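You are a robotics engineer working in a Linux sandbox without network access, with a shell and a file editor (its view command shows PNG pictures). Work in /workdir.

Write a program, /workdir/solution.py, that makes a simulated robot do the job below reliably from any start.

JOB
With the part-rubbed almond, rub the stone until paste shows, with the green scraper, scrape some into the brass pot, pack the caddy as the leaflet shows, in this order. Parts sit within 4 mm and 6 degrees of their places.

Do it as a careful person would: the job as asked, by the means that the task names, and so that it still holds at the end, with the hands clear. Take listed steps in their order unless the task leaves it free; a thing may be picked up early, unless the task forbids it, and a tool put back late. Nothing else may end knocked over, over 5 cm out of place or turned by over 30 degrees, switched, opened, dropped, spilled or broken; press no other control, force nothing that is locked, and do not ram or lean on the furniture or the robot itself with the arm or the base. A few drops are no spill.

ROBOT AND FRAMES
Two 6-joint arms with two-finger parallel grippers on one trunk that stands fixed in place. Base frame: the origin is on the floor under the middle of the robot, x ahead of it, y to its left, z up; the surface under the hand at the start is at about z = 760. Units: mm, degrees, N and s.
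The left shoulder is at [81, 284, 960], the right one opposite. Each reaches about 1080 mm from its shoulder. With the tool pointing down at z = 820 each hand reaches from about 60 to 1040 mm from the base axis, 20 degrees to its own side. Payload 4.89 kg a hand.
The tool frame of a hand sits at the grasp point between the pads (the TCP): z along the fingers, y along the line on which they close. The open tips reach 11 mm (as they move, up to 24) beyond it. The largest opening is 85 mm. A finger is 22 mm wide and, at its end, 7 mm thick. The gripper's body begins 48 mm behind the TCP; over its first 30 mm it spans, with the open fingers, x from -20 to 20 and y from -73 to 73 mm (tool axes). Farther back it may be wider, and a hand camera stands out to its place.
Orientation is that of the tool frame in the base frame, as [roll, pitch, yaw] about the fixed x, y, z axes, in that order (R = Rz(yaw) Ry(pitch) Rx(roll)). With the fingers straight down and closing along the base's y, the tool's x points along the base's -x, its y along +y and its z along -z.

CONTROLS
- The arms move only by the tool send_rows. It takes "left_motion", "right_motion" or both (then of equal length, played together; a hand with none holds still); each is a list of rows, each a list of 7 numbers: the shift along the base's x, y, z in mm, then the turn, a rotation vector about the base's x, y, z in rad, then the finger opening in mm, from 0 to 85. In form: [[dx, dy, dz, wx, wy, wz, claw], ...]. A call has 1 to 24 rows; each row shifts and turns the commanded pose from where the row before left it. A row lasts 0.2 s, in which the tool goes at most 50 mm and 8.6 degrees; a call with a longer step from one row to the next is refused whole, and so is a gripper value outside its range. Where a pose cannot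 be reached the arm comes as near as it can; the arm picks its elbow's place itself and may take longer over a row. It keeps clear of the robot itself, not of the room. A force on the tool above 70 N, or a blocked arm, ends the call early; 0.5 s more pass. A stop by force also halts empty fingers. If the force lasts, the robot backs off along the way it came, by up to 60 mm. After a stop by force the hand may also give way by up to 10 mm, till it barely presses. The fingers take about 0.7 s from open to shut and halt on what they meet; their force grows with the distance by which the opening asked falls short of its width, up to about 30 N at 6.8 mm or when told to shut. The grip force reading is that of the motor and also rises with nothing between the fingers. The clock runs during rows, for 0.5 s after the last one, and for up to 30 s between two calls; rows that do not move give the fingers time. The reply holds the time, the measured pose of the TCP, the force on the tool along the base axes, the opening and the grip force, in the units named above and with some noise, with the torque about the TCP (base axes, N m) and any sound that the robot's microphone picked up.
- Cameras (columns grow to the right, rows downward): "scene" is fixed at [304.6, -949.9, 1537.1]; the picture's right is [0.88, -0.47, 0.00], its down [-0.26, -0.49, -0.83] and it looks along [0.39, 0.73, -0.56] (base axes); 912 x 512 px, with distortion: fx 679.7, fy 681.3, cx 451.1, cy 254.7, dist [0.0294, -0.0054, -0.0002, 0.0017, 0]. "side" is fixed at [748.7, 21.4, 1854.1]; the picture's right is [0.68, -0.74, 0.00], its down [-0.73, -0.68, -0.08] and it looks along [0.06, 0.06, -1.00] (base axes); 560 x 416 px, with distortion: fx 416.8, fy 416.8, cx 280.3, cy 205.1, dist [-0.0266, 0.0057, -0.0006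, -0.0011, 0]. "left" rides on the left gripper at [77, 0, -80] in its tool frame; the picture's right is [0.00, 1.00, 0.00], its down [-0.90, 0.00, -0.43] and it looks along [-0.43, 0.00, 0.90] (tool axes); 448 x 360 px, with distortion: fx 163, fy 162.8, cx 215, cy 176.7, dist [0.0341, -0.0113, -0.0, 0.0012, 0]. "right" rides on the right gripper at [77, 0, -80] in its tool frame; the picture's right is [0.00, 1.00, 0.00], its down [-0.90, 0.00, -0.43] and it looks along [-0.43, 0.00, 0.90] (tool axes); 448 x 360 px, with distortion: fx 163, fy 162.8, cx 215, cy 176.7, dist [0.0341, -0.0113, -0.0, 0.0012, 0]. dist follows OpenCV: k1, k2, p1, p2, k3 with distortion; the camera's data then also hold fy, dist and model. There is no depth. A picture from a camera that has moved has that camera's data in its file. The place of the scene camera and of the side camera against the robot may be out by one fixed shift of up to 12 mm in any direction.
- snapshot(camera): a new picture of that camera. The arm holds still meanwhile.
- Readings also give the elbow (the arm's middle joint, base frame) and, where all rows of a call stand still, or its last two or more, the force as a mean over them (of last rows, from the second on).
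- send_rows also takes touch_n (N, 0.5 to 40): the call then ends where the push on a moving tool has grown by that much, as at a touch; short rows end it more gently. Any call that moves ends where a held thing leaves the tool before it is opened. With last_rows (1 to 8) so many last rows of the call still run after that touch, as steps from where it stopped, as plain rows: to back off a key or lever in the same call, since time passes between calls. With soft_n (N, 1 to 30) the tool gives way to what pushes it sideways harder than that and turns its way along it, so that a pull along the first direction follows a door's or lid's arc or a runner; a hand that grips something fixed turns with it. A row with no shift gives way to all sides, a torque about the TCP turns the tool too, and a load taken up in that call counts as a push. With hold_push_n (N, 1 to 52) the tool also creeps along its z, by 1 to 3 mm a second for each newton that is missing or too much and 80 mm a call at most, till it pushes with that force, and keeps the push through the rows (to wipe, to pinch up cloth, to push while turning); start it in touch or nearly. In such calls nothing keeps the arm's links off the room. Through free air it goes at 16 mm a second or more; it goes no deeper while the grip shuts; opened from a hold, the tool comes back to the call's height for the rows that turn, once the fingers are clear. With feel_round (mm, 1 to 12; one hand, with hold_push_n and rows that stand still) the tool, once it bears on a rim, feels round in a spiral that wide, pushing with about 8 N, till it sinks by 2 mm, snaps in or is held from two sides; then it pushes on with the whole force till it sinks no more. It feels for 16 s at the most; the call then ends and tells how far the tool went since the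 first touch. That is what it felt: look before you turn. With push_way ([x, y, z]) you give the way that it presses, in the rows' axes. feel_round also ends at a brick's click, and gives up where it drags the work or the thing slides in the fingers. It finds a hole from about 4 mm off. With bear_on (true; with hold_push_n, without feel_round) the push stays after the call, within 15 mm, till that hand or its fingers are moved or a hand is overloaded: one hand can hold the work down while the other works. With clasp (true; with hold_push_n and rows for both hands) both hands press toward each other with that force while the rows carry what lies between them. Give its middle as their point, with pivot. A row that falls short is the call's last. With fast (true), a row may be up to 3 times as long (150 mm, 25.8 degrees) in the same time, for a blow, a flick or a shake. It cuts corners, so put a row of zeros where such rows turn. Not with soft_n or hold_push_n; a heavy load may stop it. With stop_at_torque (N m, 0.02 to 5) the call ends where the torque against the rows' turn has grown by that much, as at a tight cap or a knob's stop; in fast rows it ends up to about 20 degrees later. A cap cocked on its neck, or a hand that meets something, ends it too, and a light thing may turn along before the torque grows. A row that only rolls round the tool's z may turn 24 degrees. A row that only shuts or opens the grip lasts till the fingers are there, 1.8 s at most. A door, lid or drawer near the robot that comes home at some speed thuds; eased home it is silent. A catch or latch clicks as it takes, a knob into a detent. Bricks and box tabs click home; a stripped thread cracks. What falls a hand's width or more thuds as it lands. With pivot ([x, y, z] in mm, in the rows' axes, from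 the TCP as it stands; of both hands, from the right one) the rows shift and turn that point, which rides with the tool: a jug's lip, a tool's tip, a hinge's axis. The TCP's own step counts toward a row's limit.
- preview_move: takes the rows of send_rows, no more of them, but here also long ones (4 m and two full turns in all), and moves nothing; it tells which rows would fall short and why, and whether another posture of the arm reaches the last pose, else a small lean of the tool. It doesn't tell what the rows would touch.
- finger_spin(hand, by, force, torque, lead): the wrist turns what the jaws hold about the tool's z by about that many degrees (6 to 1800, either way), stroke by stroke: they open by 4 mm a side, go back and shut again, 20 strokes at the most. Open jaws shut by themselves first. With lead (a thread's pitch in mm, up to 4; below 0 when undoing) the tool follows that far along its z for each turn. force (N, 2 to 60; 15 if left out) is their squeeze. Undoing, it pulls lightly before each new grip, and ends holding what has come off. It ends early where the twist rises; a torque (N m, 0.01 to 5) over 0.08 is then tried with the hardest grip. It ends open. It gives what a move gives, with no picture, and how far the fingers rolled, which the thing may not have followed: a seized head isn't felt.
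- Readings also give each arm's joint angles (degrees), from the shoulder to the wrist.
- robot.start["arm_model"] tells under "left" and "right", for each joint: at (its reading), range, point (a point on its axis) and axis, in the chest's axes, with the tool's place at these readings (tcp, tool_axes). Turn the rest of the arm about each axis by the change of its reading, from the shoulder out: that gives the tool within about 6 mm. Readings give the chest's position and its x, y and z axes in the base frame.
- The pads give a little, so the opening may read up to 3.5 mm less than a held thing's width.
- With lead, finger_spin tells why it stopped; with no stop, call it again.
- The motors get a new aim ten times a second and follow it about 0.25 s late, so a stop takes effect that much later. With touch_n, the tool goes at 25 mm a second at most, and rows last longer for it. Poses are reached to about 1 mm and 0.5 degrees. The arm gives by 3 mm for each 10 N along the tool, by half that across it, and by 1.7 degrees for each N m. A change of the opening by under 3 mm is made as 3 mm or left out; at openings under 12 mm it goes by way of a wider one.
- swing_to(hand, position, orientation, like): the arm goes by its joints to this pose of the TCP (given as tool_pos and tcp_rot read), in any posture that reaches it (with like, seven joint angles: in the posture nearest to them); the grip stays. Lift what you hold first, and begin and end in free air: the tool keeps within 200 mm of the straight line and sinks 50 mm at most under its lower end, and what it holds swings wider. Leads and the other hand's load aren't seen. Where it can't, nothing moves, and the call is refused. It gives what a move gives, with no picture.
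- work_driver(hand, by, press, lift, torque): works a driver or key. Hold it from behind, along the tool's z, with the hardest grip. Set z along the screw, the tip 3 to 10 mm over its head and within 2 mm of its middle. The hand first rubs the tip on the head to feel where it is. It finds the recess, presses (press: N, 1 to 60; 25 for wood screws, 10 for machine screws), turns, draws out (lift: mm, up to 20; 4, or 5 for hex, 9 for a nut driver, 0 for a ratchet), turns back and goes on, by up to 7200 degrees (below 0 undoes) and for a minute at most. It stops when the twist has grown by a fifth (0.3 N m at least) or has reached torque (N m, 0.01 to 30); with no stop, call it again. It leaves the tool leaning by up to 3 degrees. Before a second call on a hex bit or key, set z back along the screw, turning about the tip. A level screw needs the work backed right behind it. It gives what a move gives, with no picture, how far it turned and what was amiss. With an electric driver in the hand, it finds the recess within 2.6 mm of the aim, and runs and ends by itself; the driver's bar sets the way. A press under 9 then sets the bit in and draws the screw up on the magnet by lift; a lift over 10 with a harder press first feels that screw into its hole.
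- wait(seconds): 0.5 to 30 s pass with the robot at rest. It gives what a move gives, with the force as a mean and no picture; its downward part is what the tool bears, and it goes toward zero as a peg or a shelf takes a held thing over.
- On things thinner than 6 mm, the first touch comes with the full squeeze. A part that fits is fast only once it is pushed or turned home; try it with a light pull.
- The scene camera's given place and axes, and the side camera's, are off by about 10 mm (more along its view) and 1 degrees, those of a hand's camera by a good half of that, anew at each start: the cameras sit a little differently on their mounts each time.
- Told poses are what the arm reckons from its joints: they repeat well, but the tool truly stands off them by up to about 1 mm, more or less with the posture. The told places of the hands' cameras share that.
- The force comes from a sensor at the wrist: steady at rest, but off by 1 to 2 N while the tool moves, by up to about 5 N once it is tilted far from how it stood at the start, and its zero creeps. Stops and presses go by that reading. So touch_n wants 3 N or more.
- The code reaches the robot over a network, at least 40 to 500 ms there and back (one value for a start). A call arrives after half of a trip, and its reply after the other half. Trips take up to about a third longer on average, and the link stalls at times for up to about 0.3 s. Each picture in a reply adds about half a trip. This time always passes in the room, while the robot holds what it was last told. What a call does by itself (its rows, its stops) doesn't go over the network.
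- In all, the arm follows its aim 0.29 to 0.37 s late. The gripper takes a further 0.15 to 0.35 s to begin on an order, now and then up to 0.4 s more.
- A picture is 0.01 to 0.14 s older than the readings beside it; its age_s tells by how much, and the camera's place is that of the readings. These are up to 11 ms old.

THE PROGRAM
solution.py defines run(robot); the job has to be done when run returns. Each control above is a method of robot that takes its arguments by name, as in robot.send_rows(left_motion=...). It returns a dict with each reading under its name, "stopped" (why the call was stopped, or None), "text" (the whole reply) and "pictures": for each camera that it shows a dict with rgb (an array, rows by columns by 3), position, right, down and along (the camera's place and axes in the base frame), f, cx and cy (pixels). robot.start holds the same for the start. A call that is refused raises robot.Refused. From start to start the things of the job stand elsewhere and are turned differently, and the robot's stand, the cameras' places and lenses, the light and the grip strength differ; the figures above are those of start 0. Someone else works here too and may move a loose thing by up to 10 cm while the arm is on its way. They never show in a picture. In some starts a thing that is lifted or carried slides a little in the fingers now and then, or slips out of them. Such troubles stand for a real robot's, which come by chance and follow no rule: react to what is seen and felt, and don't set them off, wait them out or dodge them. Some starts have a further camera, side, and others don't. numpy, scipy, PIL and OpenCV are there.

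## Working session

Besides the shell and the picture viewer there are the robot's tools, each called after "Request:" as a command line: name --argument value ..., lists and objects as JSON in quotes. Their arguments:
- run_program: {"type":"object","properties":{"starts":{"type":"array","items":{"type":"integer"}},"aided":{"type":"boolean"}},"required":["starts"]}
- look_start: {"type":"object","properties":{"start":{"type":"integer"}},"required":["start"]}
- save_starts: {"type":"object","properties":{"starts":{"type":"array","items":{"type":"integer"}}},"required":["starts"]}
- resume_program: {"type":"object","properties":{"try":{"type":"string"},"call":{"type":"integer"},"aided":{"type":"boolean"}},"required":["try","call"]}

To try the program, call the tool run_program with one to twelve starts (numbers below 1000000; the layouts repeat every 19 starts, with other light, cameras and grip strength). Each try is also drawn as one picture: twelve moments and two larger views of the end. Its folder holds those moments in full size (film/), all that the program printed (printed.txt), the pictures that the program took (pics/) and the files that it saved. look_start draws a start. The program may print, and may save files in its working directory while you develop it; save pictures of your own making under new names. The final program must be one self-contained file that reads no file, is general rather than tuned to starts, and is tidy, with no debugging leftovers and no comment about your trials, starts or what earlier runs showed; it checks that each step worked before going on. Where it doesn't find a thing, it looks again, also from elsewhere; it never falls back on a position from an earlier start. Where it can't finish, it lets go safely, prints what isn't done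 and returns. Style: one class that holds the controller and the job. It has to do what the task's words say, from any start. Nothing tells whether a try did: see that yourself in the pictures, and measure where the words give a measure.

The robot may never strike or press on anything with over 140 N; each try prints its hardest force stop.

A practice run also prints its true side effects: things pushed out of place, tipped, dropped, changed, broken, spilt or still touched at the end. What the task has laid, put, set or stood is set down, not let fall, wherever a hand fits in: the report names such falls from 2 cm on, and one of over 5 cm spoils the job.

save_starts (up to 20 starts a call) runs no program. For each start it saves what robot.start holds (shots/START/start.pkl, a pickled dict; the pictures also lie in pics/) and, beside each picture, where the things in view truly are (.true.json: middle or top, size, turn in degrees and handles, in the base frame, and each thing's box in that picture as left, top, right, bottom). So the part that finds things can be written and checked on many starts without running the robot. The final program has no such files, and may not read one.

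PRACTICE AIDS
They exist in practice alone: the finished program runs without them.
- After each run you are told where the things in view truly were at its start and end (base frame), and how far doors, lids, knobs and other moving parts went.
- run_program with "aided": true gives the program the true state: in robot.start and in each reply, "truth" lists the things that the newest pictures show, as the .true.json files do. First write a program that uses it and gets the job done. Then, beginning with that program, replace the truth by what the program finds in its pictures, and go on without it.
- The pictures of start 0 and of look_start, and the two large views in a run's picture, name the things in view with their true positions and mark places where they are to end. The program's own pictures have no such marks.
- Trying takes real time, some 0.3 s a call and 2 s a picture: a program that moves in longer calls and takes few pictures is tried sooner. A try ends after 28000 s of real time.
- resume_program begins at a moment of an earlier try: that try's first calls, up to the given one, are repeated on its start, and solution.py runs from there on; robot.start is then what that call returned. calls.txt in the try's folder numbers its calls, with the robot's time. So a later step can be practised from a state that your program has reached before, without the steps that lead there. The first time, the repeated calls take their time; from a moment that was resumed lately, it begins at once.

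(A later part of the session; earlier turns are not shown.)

Request:
run_program --starts '[17,12,10,15]' --aided true

```text
start 17: the program ran to its end; ended at 139 s after 45 calls; force stops 1, the hardest at 70 N; side effects: stone is still touched; picture: runs/035_start17/film.png
truly, at the start (base frame, mm): part-rubbed almond middle [789.0, -202.0, 779.0], turned 149.0 degrees; rubbing stone middle [791.0, -188.0, 769.0], turned -89.0 degrees; green scraper middle [529.0, -42.0, 767.0], turned 14.0 degrees; brass pot middle [690.0, -403.0, 773.0], turned -92.0 degrees; teak caddy middle [582.0, -246.0, 769.0], turned -97.0 degrees; face-pack spatula middle [504.0, -569.0, 764.0], turned -110.0 degrees; sandalwood stick middle [592.0, 52.0, 768.0], turned 8.0 degrees; turmeric root middle [601.0, 101.0, 767.0], turned -5.0 degrees; nutmeg middle [579.0, 169.0, 769.0], turned -4.0 degrees; pot lid middle [584.0, -474.0, 773.0], turned -89.0 degrees; almond middle [713.0, 121.0, 764.0], turned 26.0 degrees; small steel bowl middle [720.0, -497.0, 775.0], turned -94.0 degrees; almond middle [737.0, 36.0, 768.0], turned 101.0 degrees; almond middle [699.0, -26.0, 764.0], turned -54.0 degrees; wide steel bowl middle [753.0, 32.0, 776.0], turned -94.0 degrees; almond middle [757.0, 47.0, 768.0], turned 76.0 degrees
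truly, at the end (base frame, mm): part-rubbed almond middle [801.0, -235.0, 779.0], turned 121.0 degrees; rubbing stone middle [792.0, -188.0, 769.0], turned -88.0 degrees; green scraper middle [529.0, -42.0, 767.0], turned 14.0 degrees; brass pot middle [690.0, -403.0, 773.0], turned -92.0 degrees; teak caddy middle [582.0, -246.0, 769.0], turned -97.0 degrees; face-pack spatula middle [504.0, -569.0, 764.0], turned -110.0 degrees; sandalwood stick middle [592.0, 52.0, 768.0], turned 8.0 degrees; turmeric root middle [601.0, 101.0, 767.0], turned -5.0 degrees; nutmeg middle [579.0, 169.0, 769.0], turned -4.0 degrees; pot lid middle [584.0, -474.0, 773.0], turned -89.0 degrees; fluted steel plate middle [792.0, -181.0, 771.0], turned -88.0 degrees; almond middle [699.0, -26.0, 764.0], turned -54.0 degrees; almond middle [752.0, 18.0, 768.0], turned -74.0 degrees; almond middle [773.0, 30.0, 768.0], turned -89.0 degrees; wide steel bowl middle [753.0, 32.0, 776.0], turned -94.0 degrees; almond middle [737.0, 36.0, 768.0], turned 101.0 degrees
 13.5 [769.4, -143.3, 799.3] [179.9, 42.7, 124.8] F [-4.0, 2.3, 15.3] T [-0.29, -0.14, 0.06] gap 30.4 1.1
== y 4 4 [789.0, -202.5, 805.5] F[0.0, 0.2, 0.6] g3.5 0.0 rel[  0.   0. -26.] y149.0 t0 st[792.0, -188.0]
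   [ 0. -1. 26.] [788.7, -202.9, 805.4] F[-0.8, -1.0, 2.9] g3.9 0.7 rel[ -1.  -1. -26.] y145.0 t0 st[792.0, -188.0]
   [-3. -1. 26.] [789.2, -203.2, 805.0] F[-1.5, -2.8, 4.9] g3.9 1.2 rel[  2.  -3. -26.] y145.0 t0 st[792.0, -188.0]
   [-7. -1. 26.] [789.1, -203.4, 805.0] F[-0.8, -2.5, 4.2] g3.9 0.8 rel[  6.  -5. -26.] y139.0 t0 st[792.0, -188.0]
== y 7 4 [794.5, -206.7, 805.4] F[0.1, 0.0, 0.7] g3.5 0.1 rel[  0.  -0. -26.] y139.0 t0 st[792.0, -188.0]
   [-3. -0. 26.] [794.7, -207.4, 805.1] F[-1.1, -2.1, 4.8] g3.5 1.3 rel[  2.  -3. -26.] y128.0 t0 st[792.0, -188.0]
   [-5. -1. 26.] [795.0, -208.2, 804.9] F[-2.9, -2.2, 6.6] g3.9 1.7 rel[  3.  -4. -26.] y133.0 t0 st[792.0, -188.0]
   [-7. -2. 26.] [794.8, -208.0, 805.0] F[-3.2, -2.5, 6.7] g3.9 1.8 rel[  4.  -6. -26.] y129.0 t0 st[792.0, -188.0]
== x 5 4 [799.1, -213.3, 805.9] F[-0.3, 0.4, 0.8] g0.0 6.8 rel[ -0.  -1. -27.] y129.0 t0 st[792.0, -188.0]
   [-0. -1. 26.] [799.2, -214.4, 805.5] F[1.0, -1.0, 4.6] g1.6 1.3 rel[ -0.  -1. -26.] y130.0 t0 st[792.0, -188.0]
   [-1.  0. 26.] [799.3, -214.5, 805.3] F[0.7, -1.1, 3.6] g3.9 0.0 rel[  1.  -0. -26.] y131.0 t0 st[792.0, -188.0]
   [-3.  0. 26.] [799.2, -213.9, 805.5] F[0.2, -1.3, 5.4] g2.3 1.8 rel[  2.  -2. -26.] y130.0 t0 st[792.0, -188.0]
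== o 5 4 [800.2, -215.5, 805.2] F[0.2, 0.2, 0.9] g3.9 0.0 rel[  1.  -2. -26.] y130.0 t0 st[792.0, -188.0]
   [-3. -1. 26.] [800.2, -216.0, 805.2] F[-1.6, -2.6, 4.7] g4.3 1.0 rel[  1.  -3. -26.] y119.0 t0 st[792.0, -188.0]
   [-10.  -2.  26.] [800.2, -216.2, 805.1] F[-1.5, -2.8, 5.4] g4.3 1.0 rel[  5.  -9. -26.] y114.0 t0 st[792.0, -188.0]
== y 10 4 [805.8, -224.9, 805.1] F[0.0, 0.2, 0.1] g3.9 0.1 rel[  0.  -0. -26.] y114.0 t0 st[792.0, -188.0]
   [-1. -1. 26.] [805.5, -225.3, 804.9] F[-2.6, -2.1, 4.7] g4.3 1.5 rel[ -0.  -2. -26.] y108.0 t0 st[792.0, -188.0]
   [-5. -2. 26.] [805.5, -225.3, 804.8] F[-4.7, -2.0, 8.0] g4.3 1.6 rel[  0.  -6. -26.] y123.0 t0 st[792.0, -188.0]
STOP stopped in row 24 (right hand): the force on the tool passed its limit at 70 N (the readin
   [-7. -1. 26.] [798.8, -228.3, 805.1] F[-0.2, -0.1, 1.5] g3.5 0.0 rel[  2.  -7. -26.] y120.0 t4 st[792.0, -188.0]

start 12: the program ran to its end; ended at 116 s after 42 calls; force stops 1, the hardest at 70 N; side effects: stone is still touched; picture: runs/035_start12/film.png
truly, at the start (base frame, mm): part-rubbed almond middle [806.0, -218.0, 779.0], turned 145.0 degrees; rubbing stone middle [809.0, -204.0, 769.0], turned -93.0 degrees; green scraper middle [518.0, 16.0, 767.0], turned 95.0 degrees; brass pot middle [716.0, -367.0, 773.0], turned -85.0 degrees; teak caddy middle [561.0, -224.0, 769.0], turned -99.0 degrees; face-pack spatula middle [527.0, -519.0, 764.0], turned 95.0 degrees; sandalwood stick middle [608.0, 44.0, 768.0], turned 6.0 degrees; turmeric root middle [605.0, 128.0, 767.0], turned -15.0 degrees; nutmeg middle [582.0, 177.0, 769.0], turned 13.0 degrees; pot lid middle [620.0, -447.0, 773.0], turned -91.0 degrees; almond middle [700.0, 4.0, 764.0], turned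 -52.0 degrees; almond middle [737.0, 67.0, 768.0], turned 103.0 degrees; almond middle [711.0, 151.0, 764.0], turned 28.0 degrees; small steel bowl middle [735.0, -466.0, 775.0], turned -92.0 degrees; wide steel bowl middle [753.0, 63.0, 776.0], turned -92.0 degrees; almond middle [752.0, 49.0, 768.0], turned -72.0 degrees
truly, at the end (base frame, mm): part-rubbed almond middle [809.0, -217.0, 779.0], turned -131.0 degrees; rubbing stone middle [811.0, -204.0, 769.0], turned -92.0 degrees; green scraper middle [518.0, 16.0, 767.0], turned 95.0 degrees; brass pot middle [716.0, -367.0, 773.0], turned -85.0 degrees; teak caddy middle [561.0, -224.0, 769.0], turned -99.0 degrees; face-pack spatula middle [527.0, -519.0, 764.0], turned 95.0 degrees; sandalwood stick middle [608.0, 44.0, 768.0], turned 6.0 degrees; turmeric root middle [605.0, 128.0, 767.0], turned -15.0 degrees; nutmeg middle [582.0, 177.0, 769.0], turned 13.0 degrees; pot lid middle [620.0, -447.0, 773.0], turned -91.0 degrees; fluted steel plate middle [810.0, -197.0, 771.0], turned -93.0 degrees; almond middle [700.0, 4.0, 764.0], turned -52.0 degrees; glass bowl middle [959.0, -389.0, 788.0], turned -97.0 degrees; almond middle [752.0, 49.0, 768.0], turned -72.0 degrees; almond middle [773.0, 62.0, 768.0], turned -87.0 degrees; wide steel bowl middle [753.0, 63.0, 776.0], turned -92.0 degrees
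 13.1 [787.2, -158.9, 798.9] [180.0, 42.8, 124.9] F [0.0, 3.3, 14.3] T [-0.27, 0.22, -0.32] gap 30.4 0.3
== y 4 5.5 [806.0, -218.2, 805.5] F[0.5, -0.5, -0.2] g5.6 0.0 rel[  0.   0. -26.] y145.0 t0 st[810.0, -204.0]
   [-2. -0. 26.] [805.8, -219.7, 805.0] F[-1.7, -2.9, 3.9] g6.0 1.3 rel[  1.  -1. -26.] y140.0 t0 st[810.0, -204.0]
   [-3. -0. 26.] [805.7, -219.9, 805.1] F[-1.5, -3.7, 4.9] g6.0 1.4 rel[  2.  -2. -26.] y140.0 t0 st[810.0, -204.0]
   [-4.  0. 26.] [805.5, -219.6, 805.2] F[-1.9, -2.8, 2.3] g5.6 0.5 rel[  4.  -2. -26.] y135.0 t0 st[810.0, -204.0]
== y 7 5.5 [808.6, -222.2, 805.4] F[0.3, -0.2, -0.4] g5.2 0.1 rel[  0.   0. -26.] y135.0 t0 st[810.0, -205.0]
   [-0. -1. 26.] [808.6, -223.7, 805.2] F[-2.2, -2.5, 3.6] g5.2 1.5 rel[ -1.  -1. -26.] y138.0 t0 st[810.0, -205.0]
STOP stopped in row 15 (right hand): the force on the tool passed its limit at 70 N (the readin
   [-23.   3.  26.] [811.9, -220.7, 805.1] F[0.1, -0.3, -1.0] g5.2 0.1 rel[ 18. -14. -26.] y-129.0 t0 st[810.0, -205.0]
== x 5 5.5 [828.8, -235.2, 805.3] F[-0.3, 0.1, -0.5] g6.4 0.1 rel[  0.   0. -26.] y-128.0 t0 st[810.0, -205.0]
   [ 1. -0. 26.] [829.5, -234.3, 805.3] F[0.2, 0.6, 4.6] g4.4 1.9 rel[ -0.  -1. -26.] y-128.0 t1 st[810.0, -204.0]
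   [ 1. -0. 26.] [829.6, -234.1, 805.5] F[0.3, -0.1, 4.6] g3.6 0.1 rel[ -1.  -1. -26.] y-128.0 t1 st[810.0, -204.0]
   [ 2. -1. 26.] [829.7, -234.3, 805.5] F[0.8, 0.7, 5.1] g2.4 1.6 rel[ -1.  -2. -26.] y-127.0 t0 st[810.0, -204.0]
== o 5 5.5 [829.3, -235.7, 805.6] F[0.0, 0.2, 0.6] g5.2 0.0 rel[ -0.  -0. -27.] y-127.0 t0 st[810.0, -204.0]
   [-1. -2. 26.] [829.5, -236.6, 805.4] F[2.7, -1.4, 3.3] g5.2 0.9 rel[  2.  -0. -26.] y-121.0 t0 st[810.0, -204.0]
   [-9. -1. 26.] [829.8, -236.1, 804.8] F[1.7, -2.0, 3.9] g5.2 2.2 rel[  6.   6. -26.] y-116.0 t0 st[811.0, -204.0]
== y 10 5.5 [834.7, -229.7, 804.9] F[-0.3, -0.2, 0.6] g6.4 0.4 rel[  0.  -0. -26.] y-116.0 t0 st[811.0, -204.0]
   [-0. 29. 24.] [835.3, -230.1, 802.6] F[0.5, -0.6, -0.7] g6.0 0.1 rel[-26.  13. -24.] y-131.0 t0 st[811.0, -204.0]

start 10: the program ran to its end; ended at 120 s after 45 calls; force stops 0; side effects: stone is still touched; picture: runs/035_start10/film.png
truly, at the start (base frame, mm): part-rubbed almond middle [846.0, -130.0, 779.0], turned 137.0 degrees; rubbing stone middle [851.0, -116.0, 769.0], turned -101.0 degrees; green scraper middle [667.0, 83.0, 767.0], turned -9.0 degrees; brass pot middle [816.0, -266.0, 773.0], turned -95.0 degrees; teak caddy middle [616.0, -126.0, 769.0], turned -111.0 degrees; face-pack spatula middle [676.0, -447.0, 764.0], turned 173.0 degrees; sandalwood stick middle [605.0, 152.0, 768.0], turned 31.0 degrees; turmeric root middle [657.0, 216.0, 767.0], turned -3.0 degrees; nutmeg middle [669.0, 285.0, 769.0], turned 5.0 degrees; pot lid middle [664.0, -343.0, 773.0], turned -95.0 degrees; almond middle [768.0, 248.0, 764.0], turned 30.0 degrees; almond middle [763.0, 100.0, 764.0], turned -50.0 degrees; small steel bowl middle [816.0, -368.0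, 775.0], turned -90.0 degrees; almond middle [798.0, 165.0, 768.0], turned 105.0 degrees; wide steel bowl middle [813.0, 162.0, 776.0], turned -90.0 degrees; almond middle [814.0, 147.0, 768.0], turned -70.0 degrees
truly, at the end (base frame, mm): part-rubbed almond middle [858.0, -119.0, 779.0], turned 120.0 degrees; rubbing stone middle [841.0, -123.0, 769.0], turned -101.0 degrees; green scraper middle [667.0, 83.0, 767.0], turned -9.0 degrees; brass pot middle [816.0, -266.0, 773.0], turned -95.0 degrees; teak caddy middle [616.0, -126.0, 769.0], turned -111.0 degrees; face-pack spatula middle [676.0, -447.0, 764.0], turned 173.0 degrees; sandalwood stick middle [605.0, 152.0, 768.0], turned 31.0 degrees; turmeric root middle [657.0, 216.0, 767.0], turned -3.0 degrees; nutmeg middle [669.0, 285.0, 769.0], turned 5.0 degrees; pot lid middle [664.0, -343.0, 773.0], turned -95.0 degrees; fluted steel plate middle [852.0, -111.0, 771.0], turned -101.0 degrees; almond middle [763.0, 100.0, 764.0], turned -50.0 degrees; almond middle [814.0, 147.0, 768.0], turned -70.0 degrees; wide steel bowl middle [813.0, 162.0, 776.0], turned -90.0 degrees; almond middle [834.0, 161.0, 768.0], turned -85.0 degrees; almond middle [798.0, 165.0, 768.0], turned 105.0 degrees
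 10.8 [829.3, -71.3, 799.9] [179.9, 42.7, 124.8] F [-1.1, 1.6, 15.1] T [-0.37, 0.05, -0.21] gap 30.4 0.7
== y 4 7 [846.0, -129.7, 803.8] F[-0.3, -0.3, 0.0] g7.2 0.1 rel[  0.  -0. -25.] y137.0 t0 st[852.0, -116.0]
   [ 1. -1. 25.] [846.3, -130.0, 803.9] F[-1.9, -1.5, 3.4] g7.6 1.3 rel[ -1.   0. -25.] y132.0 t0 st[852.0, -116.0]
   [-0. -1. 25.] [846.7, -130.7, 803.7] F[-1.8, -2.2, 3.4] g7.6 0.8 rel[ -1.  -1. -25.] y133.0 t0 st[852.0, -116.0]
   [-2. -2. 25.] [846.4, -131.1, 803.9] F[-2.1, -2.6, 4.5] g8.0 1.1 rel[ -0.  -3. -25.] y133.0 t0 st[852.0, -116.0]
== y 7 7 [845.7, -132.4, 803.7] F[-0.3, 0.0, -0.2] g7.2 0.1 rel[  0.  -1. -25.] y133.0 t0 st[852.0, -116.0]
   [-0. -0. 24.] [846.1, -133.4, 802.6] F[-0.9, -0.9, 1.7] g8.4 2.7 rel[ -0.  -1. -24.] y133.0 t0 st[852.0, -116.0]
   [-0. 29. 21.] [845.8, -132.5, 800.0] F[-0.8, -0.4, -0.9] g8.0 0.1 rel[ 21.  20. -21.] y120.0 t0 st[852.0, -116.0]
== x 5 7 [859.5, -118.3, 812.9] F[-16.5, -10.2, -0.4] g8.0 0.0 rel[  2.   3. -34.] y120.0 t0 st[844.0, -120.0]
   [ 4.  4. 31.] [860.3, -120.4, 810.2] F[-11.3, -14.8, -0.6] g8.0 0.1 rel[  2.   5. -31.] y119.0 t0 st[845.0, -119.0]
   [ 4.  4. 29.] [860.2, -120.7, 808.4] F[-11.1, -14.8, -1.5] g8.0 0.1 rel[  2.   6. -29.] y119.0 t0 st[846.0, -119.0]
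   [ 4.  5. 28.] [860.4, -120.8, 807.0] F[-11.1, -15.1, -1.5] g8.0 0.1 rel[  3.   6. -28.] y119.0 t0 st[846.0, -119.0]
== o 5 7 [855.9, -118.4, 816.0] F[-17.6, -9.4, -3.3] g8.0 0.1 rel[  4.   2. -37.] y119.0 t0 st[844.0, -120.0]
   [ 0.  1. 38.] [858.5, -118.4, 817.2] F[-1.1, -7.3, 4.9] g8.0 0.1 rel[  0.   0. -38.] y119.0 t0 st[842.0, -122.0]
   [ 0.  0. 38.] [858.8, -118.5, 817.2] F[-1.0, -7.3, 4.3] g8.0 0.0 rel[  0.   0. -38.] y120.0 t0 st[842.0, -123.0]
   [-1.  0. 38.] [858.6, -118.5, 817.1] F[-0.9, -7.5, 4.5] g8.0 0.0 rel[  0.  -0. -38.] y120.0 t0 st[842.0, -123.0]
== y 10 7 [859.0, -119.5, 817.2] F[0.0, -2.1, 2.6] g8.0 0.0 rel[  0.   0. -38.] y120.0 t0 st[842.0, -123.0]
   [ 1.  0. 37.] [859.6, -120.3, 815.7] F[-1.3, -5.5, 5.1] g8.0 0.0 rel[ -1.   1. -37.] y120.0 t0 st[842.0, -123.0]
   [ 2. -0. 36.] [859.0, -120.5, 815.1] F[-0.7, -6.5, 6.1] g8.0 0.1 rel[ -1.   2. -36.] y120.0 t0 st[842.0, -123.0]
   [ 2. -1. 35.] [859.4, -120.4, 813.9] F[-0.8, -7.1, 5.5] g8.0 0.0 rel[ -1.   1. -35.] y120.0 t0 st[841.0, -123.0]

start 15: the program ran to its end; ended at 99 s after 40 calls; force stops 3, the hardest at 90 N; side effects: none; picture: runs/035_start15/film.png
truly, at the start (base frame, mm): part-rubbed almond middle [853.0, -51.0, 779.0], turned 141.0 degrees; rubbing stone middle [857.0, -37.0, 769.0], turned -97.0 degrees; green scraper middle [602.0, 102.0, 767.0], turned -179.0 degrees; brass pot middle [791.0, -257.0, 773.0], turned -93.0 degrees; teak caddy middle [673.0, -91.0, 769.0], turned -93.0 degrees; face-pack spatula middle [603.0, -411.0, 764.0], turned -61.0 degrees; sandalwood stick middle [693.0, 171.0, 768.0], turned 13.0 degrees; turmeric root middle [692.0, 232.0, 767.0], turned -21.0 degrees; nutmeg middle [677.0, 284.0, 769.0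], turned -14.0 degrees; pot lid middle [631.0, -293.0, 773.0], turned -86.0 degrees; almond middle [787.0, 278.0, 764.0], turned 27.0 degrees; hand mirror middle [838.0, 514.0, 766.0], turned -85.0 degrees; almond middle [831.0, 205.0, 768.0], turned 77.0 degrees; almond middle [812.0, 193.0, 768.0], turned 102.0 degrees; wide steel bowl middle [828.0, 189.0, 776.0], turned -93.0 degrees; almond middle [827.0, 175.0, 768.0], turned -73.0 degrees
truly, at the end (base frame, mm): part-rubbed almond middle [899.0, -33.0, 779.0], turned 83.0 degrees; rubbing stone middle [858.0, -37.0, 769.0], turned -98.0 degrees; green scraper middle [602.0, 102.0, 767.0], turned -179.0 degrees; brass pot middle [791.0, -257.0, 773.0], turned -93.0 degrees; teak caddy middle [673.0, -91.0, 769.0], turned -93.0 degrees; face-pack spatula middle [603.0, -411.0, 764.0], turned -61.0 degrees; sandalwood stick middle [693.0, 171.0, 768.0], turned 13.0 degrees; turmeric root middle [692.0, 232.0, 767.0], turned -21.0 degrees; nutmeg middle [677.0, 284.0, 769.0], turned -14.0 degrees; pot lid middle [631.0, -293.0, 773.0], turned -86.0 degrees; fluted steel plate middle [859.0, -31.0, 771.0], turned -97.0 degrees; almond middle [774.0, 130.0, 764.0], turned -53.0 degrees; almond middle [827.0, 175.0, 768.0], turned -73.0 degrees; almond middle [848.0, 188.0, 768.0], turned -88.0 degrees; wide steel bowl middle [828.0, 189.0, 776.0], turned -93.0 degrees; almond middle [812.0, 193.0, 768.0], turned 102.0 degrees
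 13.6 [835.0, 7.8, 799.6] [179.9, 42.8, 125.0] F [0.0, -0.1, 15.9] T [-0.13, 0.31, -0.12] gap 29.5 0.9
== y 4 3 [853.1, -50.9, 805.8] F[0.0, 0.0, -0.2] g3.2 0.1 rel[ -0.  -0. -27.] y141.0 t0 st[858.0, -37.0]
   [ 0. -1. 27.] [852.9, -52.4, 805.9] F[-0.9, -2.1, 4.6] g3.6 1.1 rel[ -1.  -1. -27.] y136.0 t0 st[858.0, -37.0]
STOP stopped in row 8 (right hand): the force on the tool passed its limit at 70 N (the reading
   [ 0.  1. 27.] [853.6, -50.8, 805.8] F[-0.2, -0.8, 2.2] g3.2 0.2 rel[  0.   1. -27.] y130.0 t0 st[858.0, -37.0]
STOP stopped in row 20 (right hand): the force on the tool passed its limit at 70 N (the readin
   [-9. 27. 29.] [858.0, -46.6, 807.9] F[-0.2, 0.0, -0.1] g3.2 0.2 rel[ 24.  16. -29.] y90.0 t0 st[858.0, -37.0]
STOP stopped in row 7 (right hand): the force on the tool passed its limit at 90 N (the reading
== y 7 3 [872.7, -35.6, 861.2] F[-0.8, -0.7, -0.4] g2.3 0.1 rel[  9.   5. -82.] y89.0 t0 st[858.0, -37.0]
   [ 5. 10. 81.] [872.4, -35.7, 859.7] F[-2.3, -0.3, -0.1] g2.3 0.0 rel[ 10.   5. -81.] y89.0 t0 st[858.0, -37.0]
== x 5 3 [882.0, -31.2, 806.0] F[0.1, -0.4, 0.5] g3.2 0.1 rel[  1.   0. -27.] y89.0 t0 st[858.0, -37.0]
   [-0. -1. 28.] [881.3, -30.3, 806.5] F[1.1, 1.3, 5.8] g0.0 4.0 rel[  1.   0. -28.] y84.0 t0 st[858.0, -37.0]
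STOP stopped in row 3 (right hand): the held thing left the tool; the commanded pose is now the
   [-12.  -0.  27.] [881.4, -44.7, 806.3] F[0.6, -0.4, 1.9] g2.9 0.1 rel[  1.  12. -27.] y85.0 t0 st[858.0, -37.0]
== o 5 3 [882.7, -31.8, 806.2] F[0.5, -0.8, 1.2] g3.2 0.0 rel[ -1.  -0. -27.] y86.0 t0 st[858.0, -37.0]
   [15.  2. 26.] [888.8, -14.4, 805.5] F[-2.3, -0.9, 3.3] g3.6 1.2 rel[ -3. -15. -26.] y77.0 t0 st[858.0, -37.0]
== y 10 3 [886.4, -28.7, 806.0] F[0.2, -0.5, 0.2] g2.9 0.1 rel[ -0.  -0. -27.] y77.0 t0 st[858.0, -37.0]
STOP stopped in row 3 (right hand): the held thing left the tool; the commanded pose is now the
   [ 1. -3. 28.] [875.0, -27.3, 806.5] F[1.1, -0.4, 1.6] g2.9 0.1 rel[  3.  -2. -28.] y74.0 t0 st[858.0, -37.0]
   [  0. -25.  24.] [874.9, -27.3, 803.4] F[0.3, -0.3, 0.3] g2.9 0.1 rel[ 24.  -6. -24.] y83.0 t0 st[858.0, -37.0]
```

```bash
cd /workdir; ls; cat lib0.py; cat head.py; cat exp16.py; ls runs | tail -5; cat tmp/geo.py
```

```text
exp1.py
exp10.py
exp11.py
exp12.py
exp13.py
exp14.py
exp15.py
exp16.py
exp2.py
exp3.py
exp4.py
exp5.py
exp6.py
exp7.py
exp8.py
exp9.py
head.py
lib0.py
pics
runs
shots
solution.py
start0
tmp
import numpy as np, pickle, cv2
from scipy.spatial.transform import Rotation as Rot
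def down(yaw):
    return Rot.from_euler('xyz',[180,0,180+yaw],degrees=True).as_matrix()
class B:
    def __init__(s,robot):
        s.r=robot; s.last=robot.start; s.n=0
        s.claw={h:min(85,robot.start[h+'_finger_gap']) for h in ('left','right')}
        s.truth={}
        s.note(robot.start)
    def note(s,r):
        if 'left_tool_pos' in r: s.last=r
        tr=r.get('truth')
        if tr:
            for t in (tr['things'] if isinstance(tr,dict) else tr): s.truth[t['name']]=t
        return r
    def pose(s,h):
        return np.array(s.last[h+'_tool_pos'],float),Rot.from_euler('xyz',s.last[h+'_tcp_rot'],degrees=True).as_matrix()
    def rows(s,h,rows,**k):
        r=None
        for i in range(0,len(rows),24):
            r=s.note(s.r.send_rows(**{h+'_motion':[[float(v) for v in x] for x in rows[i:i+24]]},**k))
            if r['stopped']: ('as much as was asked' in r['stopped'] or print('STOP',r['stopped'][:90])); break
        return r
    def move(s,h,p,R=None,claw=None,step=40,astep=7,**k):
        p0,R0=s.pose(h)
        if R is None:R=R0
        if claw is not None: s.claw[h]=claw
        d=np.array(p,float)-p0; w=Rot.from_matrix(R@R0.T).as_rotvec()
        n=int(max(1,np.ceil(np.linalg.norm(d)/step),np.ceil(np.degrees(np.linalg.norm(w))/astep)))
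        return s.rows(h,[list(d/n)+list(w/n)+[s.claw[h]]]*n,**k)
    def grip(s,h,c):
        s.claw[h]=c
        return s.rows(h,[[0]*6+[c]])
    def snap(s,c,name=None):
        r=s.note(s.r.snapshot(camera=c))
        s.n+=1
        p=dict(r['pictures'][c]); p['truth']=r.get('truth'); p['read']={k:v for k,v in s.last.items() if k not in('pictures','text','truth')}
        pickle.dump(p,open(f'v{s.n:03d}_{name or c}.pkl','wb'))
        return p
    def show(s,h,tag=''):
        r=s.last
        print(tag,r['clock'],r[h+'_tool_pos'],r[h+'_tcp_rot'],'F',r[h+'_wrist_force'],'T',r[h+'_torque'],'gap',r[h+'_finger_gap'],r[h+'_gripper_force'])
    def t(s,*ns):
        print('   ',' | '.join(f"{n[:12]} {s.truth[n]['centre']} y{s.truth[n]['yaw']} t{s.truth[n]['tilt']} {s.truth[n]['foot_top_z']}" for n in ns))
A='part-rubbed almond'; S='rubbing stone'; G='green scraper'; PO='brass pot'
def zf(b,h,n=A):
    r=b.last; f=r[h+'_wrist_force']
    t=b.truth.get(n)
    if t is None or S not in b.truth: return f"{r[h+'_tool_pos']} F{f} g{r[h+'_finger_gap']}"
    return f"{r[h+'_tool_pos']} F{f} g{r[h+'_finger_gap']} {r[h+'_gripper_force']} rel{np.round(np.array(t['centre'])-r[h+'_tool_pos'])} y{t['yaw']} t{t['tilt']} st{b.truth[S]['centre'][:2]}"
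def pitch(R,a): return R@Rot.from_euler('y',a,degrees=True).as_matrix()
def hold(b):
    st=np.array(b.truth[S]['centre'])
    RL=pitch(down(-100),-45)
    tip=np.array([st[0]+6,st[1]+40,775])
    off=RL@np.array([11,0,24.0])
    b.move('left',tip-off+[0,60,90],RL,30)
    b.move('left',tip-off+[0,0,8],RL)
    b.move('left',tip-off+[0,0,-6],RL,touch_n=3,step=1); b.show('left')
    b.rows('left',[[0]*6+[30]]*8,hold_push_n=15,push_way=[0,0,-1],bear_on=True); b.show('left')
def roll(R,a): return R@Rot.from_euler('x',a,degrees=True).as_matrix()
def lowz(R,g=12):
    return min((R@np.array([sx*11,sy*(g/2+sz),24.2]))[2] for sx in(-1,1) for sy in(-1,1) for sz in (0,7))
def al(b):
    t=b.truth[A]; return np.array(t['centre'],float),t['yaw'],t['tilt']
PL='fluted steel plate'
def pinch(b,h,ang,sl=42):
    pl=np.array(b.truth[PL]['centre'],float); d=np.array([np.cos(np.radians(ang)),np.sin(np.radians(ang)),0])
    R=down(ang-90); 
    R=roll(R,sl*np.sign((roll(R,1)[:,2])@-d))
    tip=pl+d*81.5; tip[2]=774
    p=tip-R[:,2]*24.2
    b.move(h,p-R[:,2]*40+[0,0,30],R,14); b.move(h,p-R[:,2]*20,R); b.move(h,p,R,touch_n=4,step=4); b.show(h,'rim'); b.grip(h,0); b.show(h,'pinch'); b.t(PL,S)
def apick(b,h,ph=5,off=3,pre=1.2,op=16,th=0):
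    a,yaw,_=al(b); yaw=(yaw+90)%180-90
    R0=pitch(down(yaw),-th); R=roll(R0,ph)
    p=a-R@np.array([off,0,24.2]); p[2]=775-lowz(R,op)
    b.move(h,p+[0,0,9],R,op); b.rows(h,[[0]*6+[op]]*2); f0=b.last[h+'_wrist_force'][2]
    b.move(h,p+[0,0,-6],R,touch_n=3,step=2); z=b.pose(h)[0][2]; top=z+lowz(R,op)
    f=b.last[h+'_wrist_force'][2]-f0
    if pre>2: b.rows(h,[[0,0,-(pre-f)*0.28,0,0,0,op]]+[[0]*6+[op]]*2); f=b.last[h+'_wrist_force'][2]-f0
    b.grip(h,0); q,Rq=b.pose(h); g=b.last[h+'_finger_gap']
    s='T ph %.1f off %d th %d pre %.1f | gap %.1f tilt %d rise %.1f'%(ph,off,th,f,g,al(b)[2],q[2]-z); prot=-9
    if g>5:
        b.move(h,q+[0,0,8],R0); b.move(h,q+[0,0,-4],touch_n=3,step=1.5); prot=b.pose(h)[0][2]+lowz(R0)-top
        s+=' prot %.1f gap %.1f tilt %d'%(prot,b.last[h+'_finger_gap'],al(b)[2])
    print(s)
    return prot,top,R0
def hold2(b,ang=115,yaw=-55):
    st=np.array(b.truth[S]['centre'])
    RL=pitch(down(yaw),-42)
    tip=np.array([st[0]+42*np.cos(np.radians(ang)),st[1]+42*np.sin(np.radians(ang)),775])
    off=RL@np.array([11,0,24.0])
    b.move('left',tip-off+[-30,40,90],RL,30)
    b.move('left',tip-off+[0,0,8],RL)
    b.move('left',tip-off+[0,0,-6],RL,touch_n=3,step=2)
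    b.rows('left',[[0]*6+[30]]*8,hold_push_n=15,push_way=[0,0,-1],bear_on=True); b.show('left')
A='part-rubbed almond'; S='rubbing stone'; G='green scraper'; PO='brass pot'
def zf(b,h,n=A):
    r=b.last; f=r[h+'_wrist_force']
    t=b.truth.get(n)
    if t is None or S not in b.truth: return f"{r[h+'_tool_pos']} F{f} g{r[h+'_finger_gap']}"
    return f"{r[h+'_tool_pos']} F{f} g{r[h+'_finger_gap']} {r[h+'_gripper_force']} rel{np.round(np.array(t['centre'])-r[h+'_tool_pos'])} y{t['yaw']} t{t['tilt']} st{b.truth[S]['centre'][:2]}"
def pitch(R,a): return R@Rot.from_euler('y',a,degrees=True).as_matrix()
def hold(b):
    st=np.array(b.truth[S]['centre'])
    RL=pitch(down(-100),-45)
    tip=np.array([st[0]+6,st[1]+40,775])
    off=RL@np.array([11,0,24.0])
    b.move('left',tip-off+[0,60,90],RL,30)
    b.move('left',tip-off+[0,0,8],RL)
    b.move('left',tip-off+[0,0,-6],RL,touch_n=3,step=1); b.show('left')
    b.rows('left',[[0]*6+[30]]*8,hold_push_n=15,push_way=[0,0,-1],bear_on=True); b.show('left')
def roll(R,a): return R@Rot.from_euler('x',a,degrees=True).as_matrix()
def lowz(R,g=12):
    return min((R@np.array([sx*11,sy*(g/2+sz),24.2]))[2] for sx in(-1,1) for sy in(-1,1) for sz in (0,7))
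def al(b):
    t=b.truth[A]; return np.array(t['centre'],float),t['yaw'],t['tilt']
PL='fluted steel plate'
def pinch(b,h,ang,sl=42):
    pl=np.array(b.truth[PL]['centre'],float); d=np.array([np.cos(np.radians(ang)),np.sin(np.radians(ang)),0])
    R=down(ang-90); 
    R=roll(R,sl*np.sign((roll(R,1)[:,2])@-d))
    tip=pl+d*81.5; tip[2]=774
    p=tip-R[:,2]*24.2
    b.move(h,p-R[:,2]*40+[0,0,30],R,14); b.move(h,p-R[:,2]*20,R); b.move(h,p,R,touch_n=4,step=4); b.show(h,'rim'); b.grip(h,0); b.show(h,'pinch'); b.t(PL,S)
def apick(b,h,ph=5,off=3,pre=1.2,op=16,th=0):
    a,yaw,_=al(b); yaw=(yaw+90)%180-90
    R0=pitch(down(yaw),-th); R=roll(R0,ph)
    p=a-R@np.array([off,0,24.2]); p[2]=775-lowz(R,op)
    b.move(h,p+[0,0,9],R,op); b.rows(h,[[0]*6+[op]]*2); f0=b.last[h+'_wrist_force'][2]
    b.move(h,p+[0,0,-6],R,touch_n=3,step=2); z=b.pose(h)[0][2]; top=z+lowz(R,op)
    f=b.last[h+'_wrist_force'][2]-f0
    if pre>2: b.rows(h,[[0,0,-(pre-f)*0.28,0,0,0,op]]+[[0]*6+[op]]*2); f=b.last[h+'_wrist_force'][2]-f0
    b.grip(h,0); q,Rq=b.pose(h); g=b.last[h+'_finger_gap']
    s='T ph %.1f off %d th %d pre %.1f | gap %.1f tilt %d rise %.1f'%(ph,off,th,f,g,al(b)[2],q[2]-z); prot=-9
    if g>5:
        b.move(h,q+[0,0,8],R0); b.move(h,q+[0,0,-4],touch_n=3,step=1.5); prot=b.pose(h)[0][2]+lowz(R0)-top
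        s+=' prot %.1f gap %.1f tilt %d'%(prot,b.last[h+'_finger_gap'],al(b)[2])
    print(s)
    return prot,top,R0
def hold2(b,ang=115,yaw=-55):
    st=np.array(b.truth[S]['centre'])
    RL=pitch(down(yaw),-42)
    tip=np.array([st[0]+42*np.cos(np.radians(ang)),st[1]+42*np.sin(np.radians(ang)),775])
    off=RL@np.array([11,0,24.0])
    b.move('left',tip-off+[-30,40,90],RL,30)
    b.move('left',tip-off+[0,0,8],RL)
    b.move('left',tip-off+[0,0,-6],RL,touch_n=3,step=2)
    b.rows('left',[[0]*6+[30]]*8,hold_push_n=15,push_way=[0,0,-1],bear_on=True); b.show('left')
def run(robot):
    b=B(robot); h='right'; T=b.truth
    a,yaw,_=al(b); gap={789:4,806:5.5,846:7,853:3}[int(a[0])]
    b.move(h,a+[0,-60,120],down((yaw+90)%180-90),20); b.snap(h)
    hold2(b)
    for mode,F in [('y',4),('y',7),('x',5),('o',5),('y',10)]:
        a,yaw,t=al(b); R=down((yaw+90)%180-90)
        if t>10 or a[2]<777: break
        b.move(h,[a[0],a[1],812],R,20); b.grip(h,gap)
        b.move(h,[a[0],a[1],797],R,touch_n=3,step=1.5); print('==',mode,F,gap,zf(b,h))
        for k in range(3):
            f=b.last[h+'_wrist_force'][2]; dz=-np.clip(F-f,-3,7)*0.3
            ang=np.arange(25)*2*np.pi/12
            P=np.outer(14*np.sin(ang),R[:,0] if mode=='x' else R[:,1])
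            if mode=='o': P=P+np.outer(10*np.cos(ang),R[:,0])
            if k==0: b.rows(h,[[0,0,dz,0,0,0,gap]]); dz=0
            rows=[[d[0],d[1],dz if i==0 else 0,0,0,0,gap] for i,d in enumerate(np.diff(P,axis=0))]
            b.rows(h,rows); q=b.pose(h)[0]; rel=R.T@(al(b)[0]-q)
            print('  ',np.round(rel),zf(b,h))
            if np.abs(rel[:2]).max()>8: break
        b.move(h,b.pose(h)[0]+[0,0,14])
034_start17
035_start10
035_start12
035_start15
035_start17
import numpy as np,cv2,pickle
def proj(c,P):
    P=np.asarray(P,float)-c['position']
    x=P@c['right'];y=P@c['down'];z=P@c['along']
    x=x/z;y=y/z;k1,k2,p1,p2,k3=c['dist'];r2=x*x+y*y
    s=1+k1*r2+k2*r2*r2+k3*r2**3
    return np.stack([c['f']*(x*s+2*p1*x*y+p2*(r2+2*x*x))+c['cx'],c['fy']*(y*s+p1*(r2+2*y*y)+2*p2*x*y)+c['cy']],-1)
def ortho(c,ctr,yaw,hx,hy,res):
    u=np.arange(-hx,hx,res)+res/2;v=np.arange(hy,-hy,-res)-res/2
    U,V=np.meshgrid(u,v);a=np.radians(yaw)
    P=np.stack([ctr[0]+U*np.cos(a)-V*np.sin(a),ctr[1]+U*np.sin(a)+V*np.cos(a),U*0+ctr[2]],-1)
    m=proj(c,P).astype(np.float32)
    return cv2.remap(c['rgb'],m[...,0],m[...,1],cv2.INTER_CUBIC)
def L(f): return pickle.load(open(f,'rb'))
```

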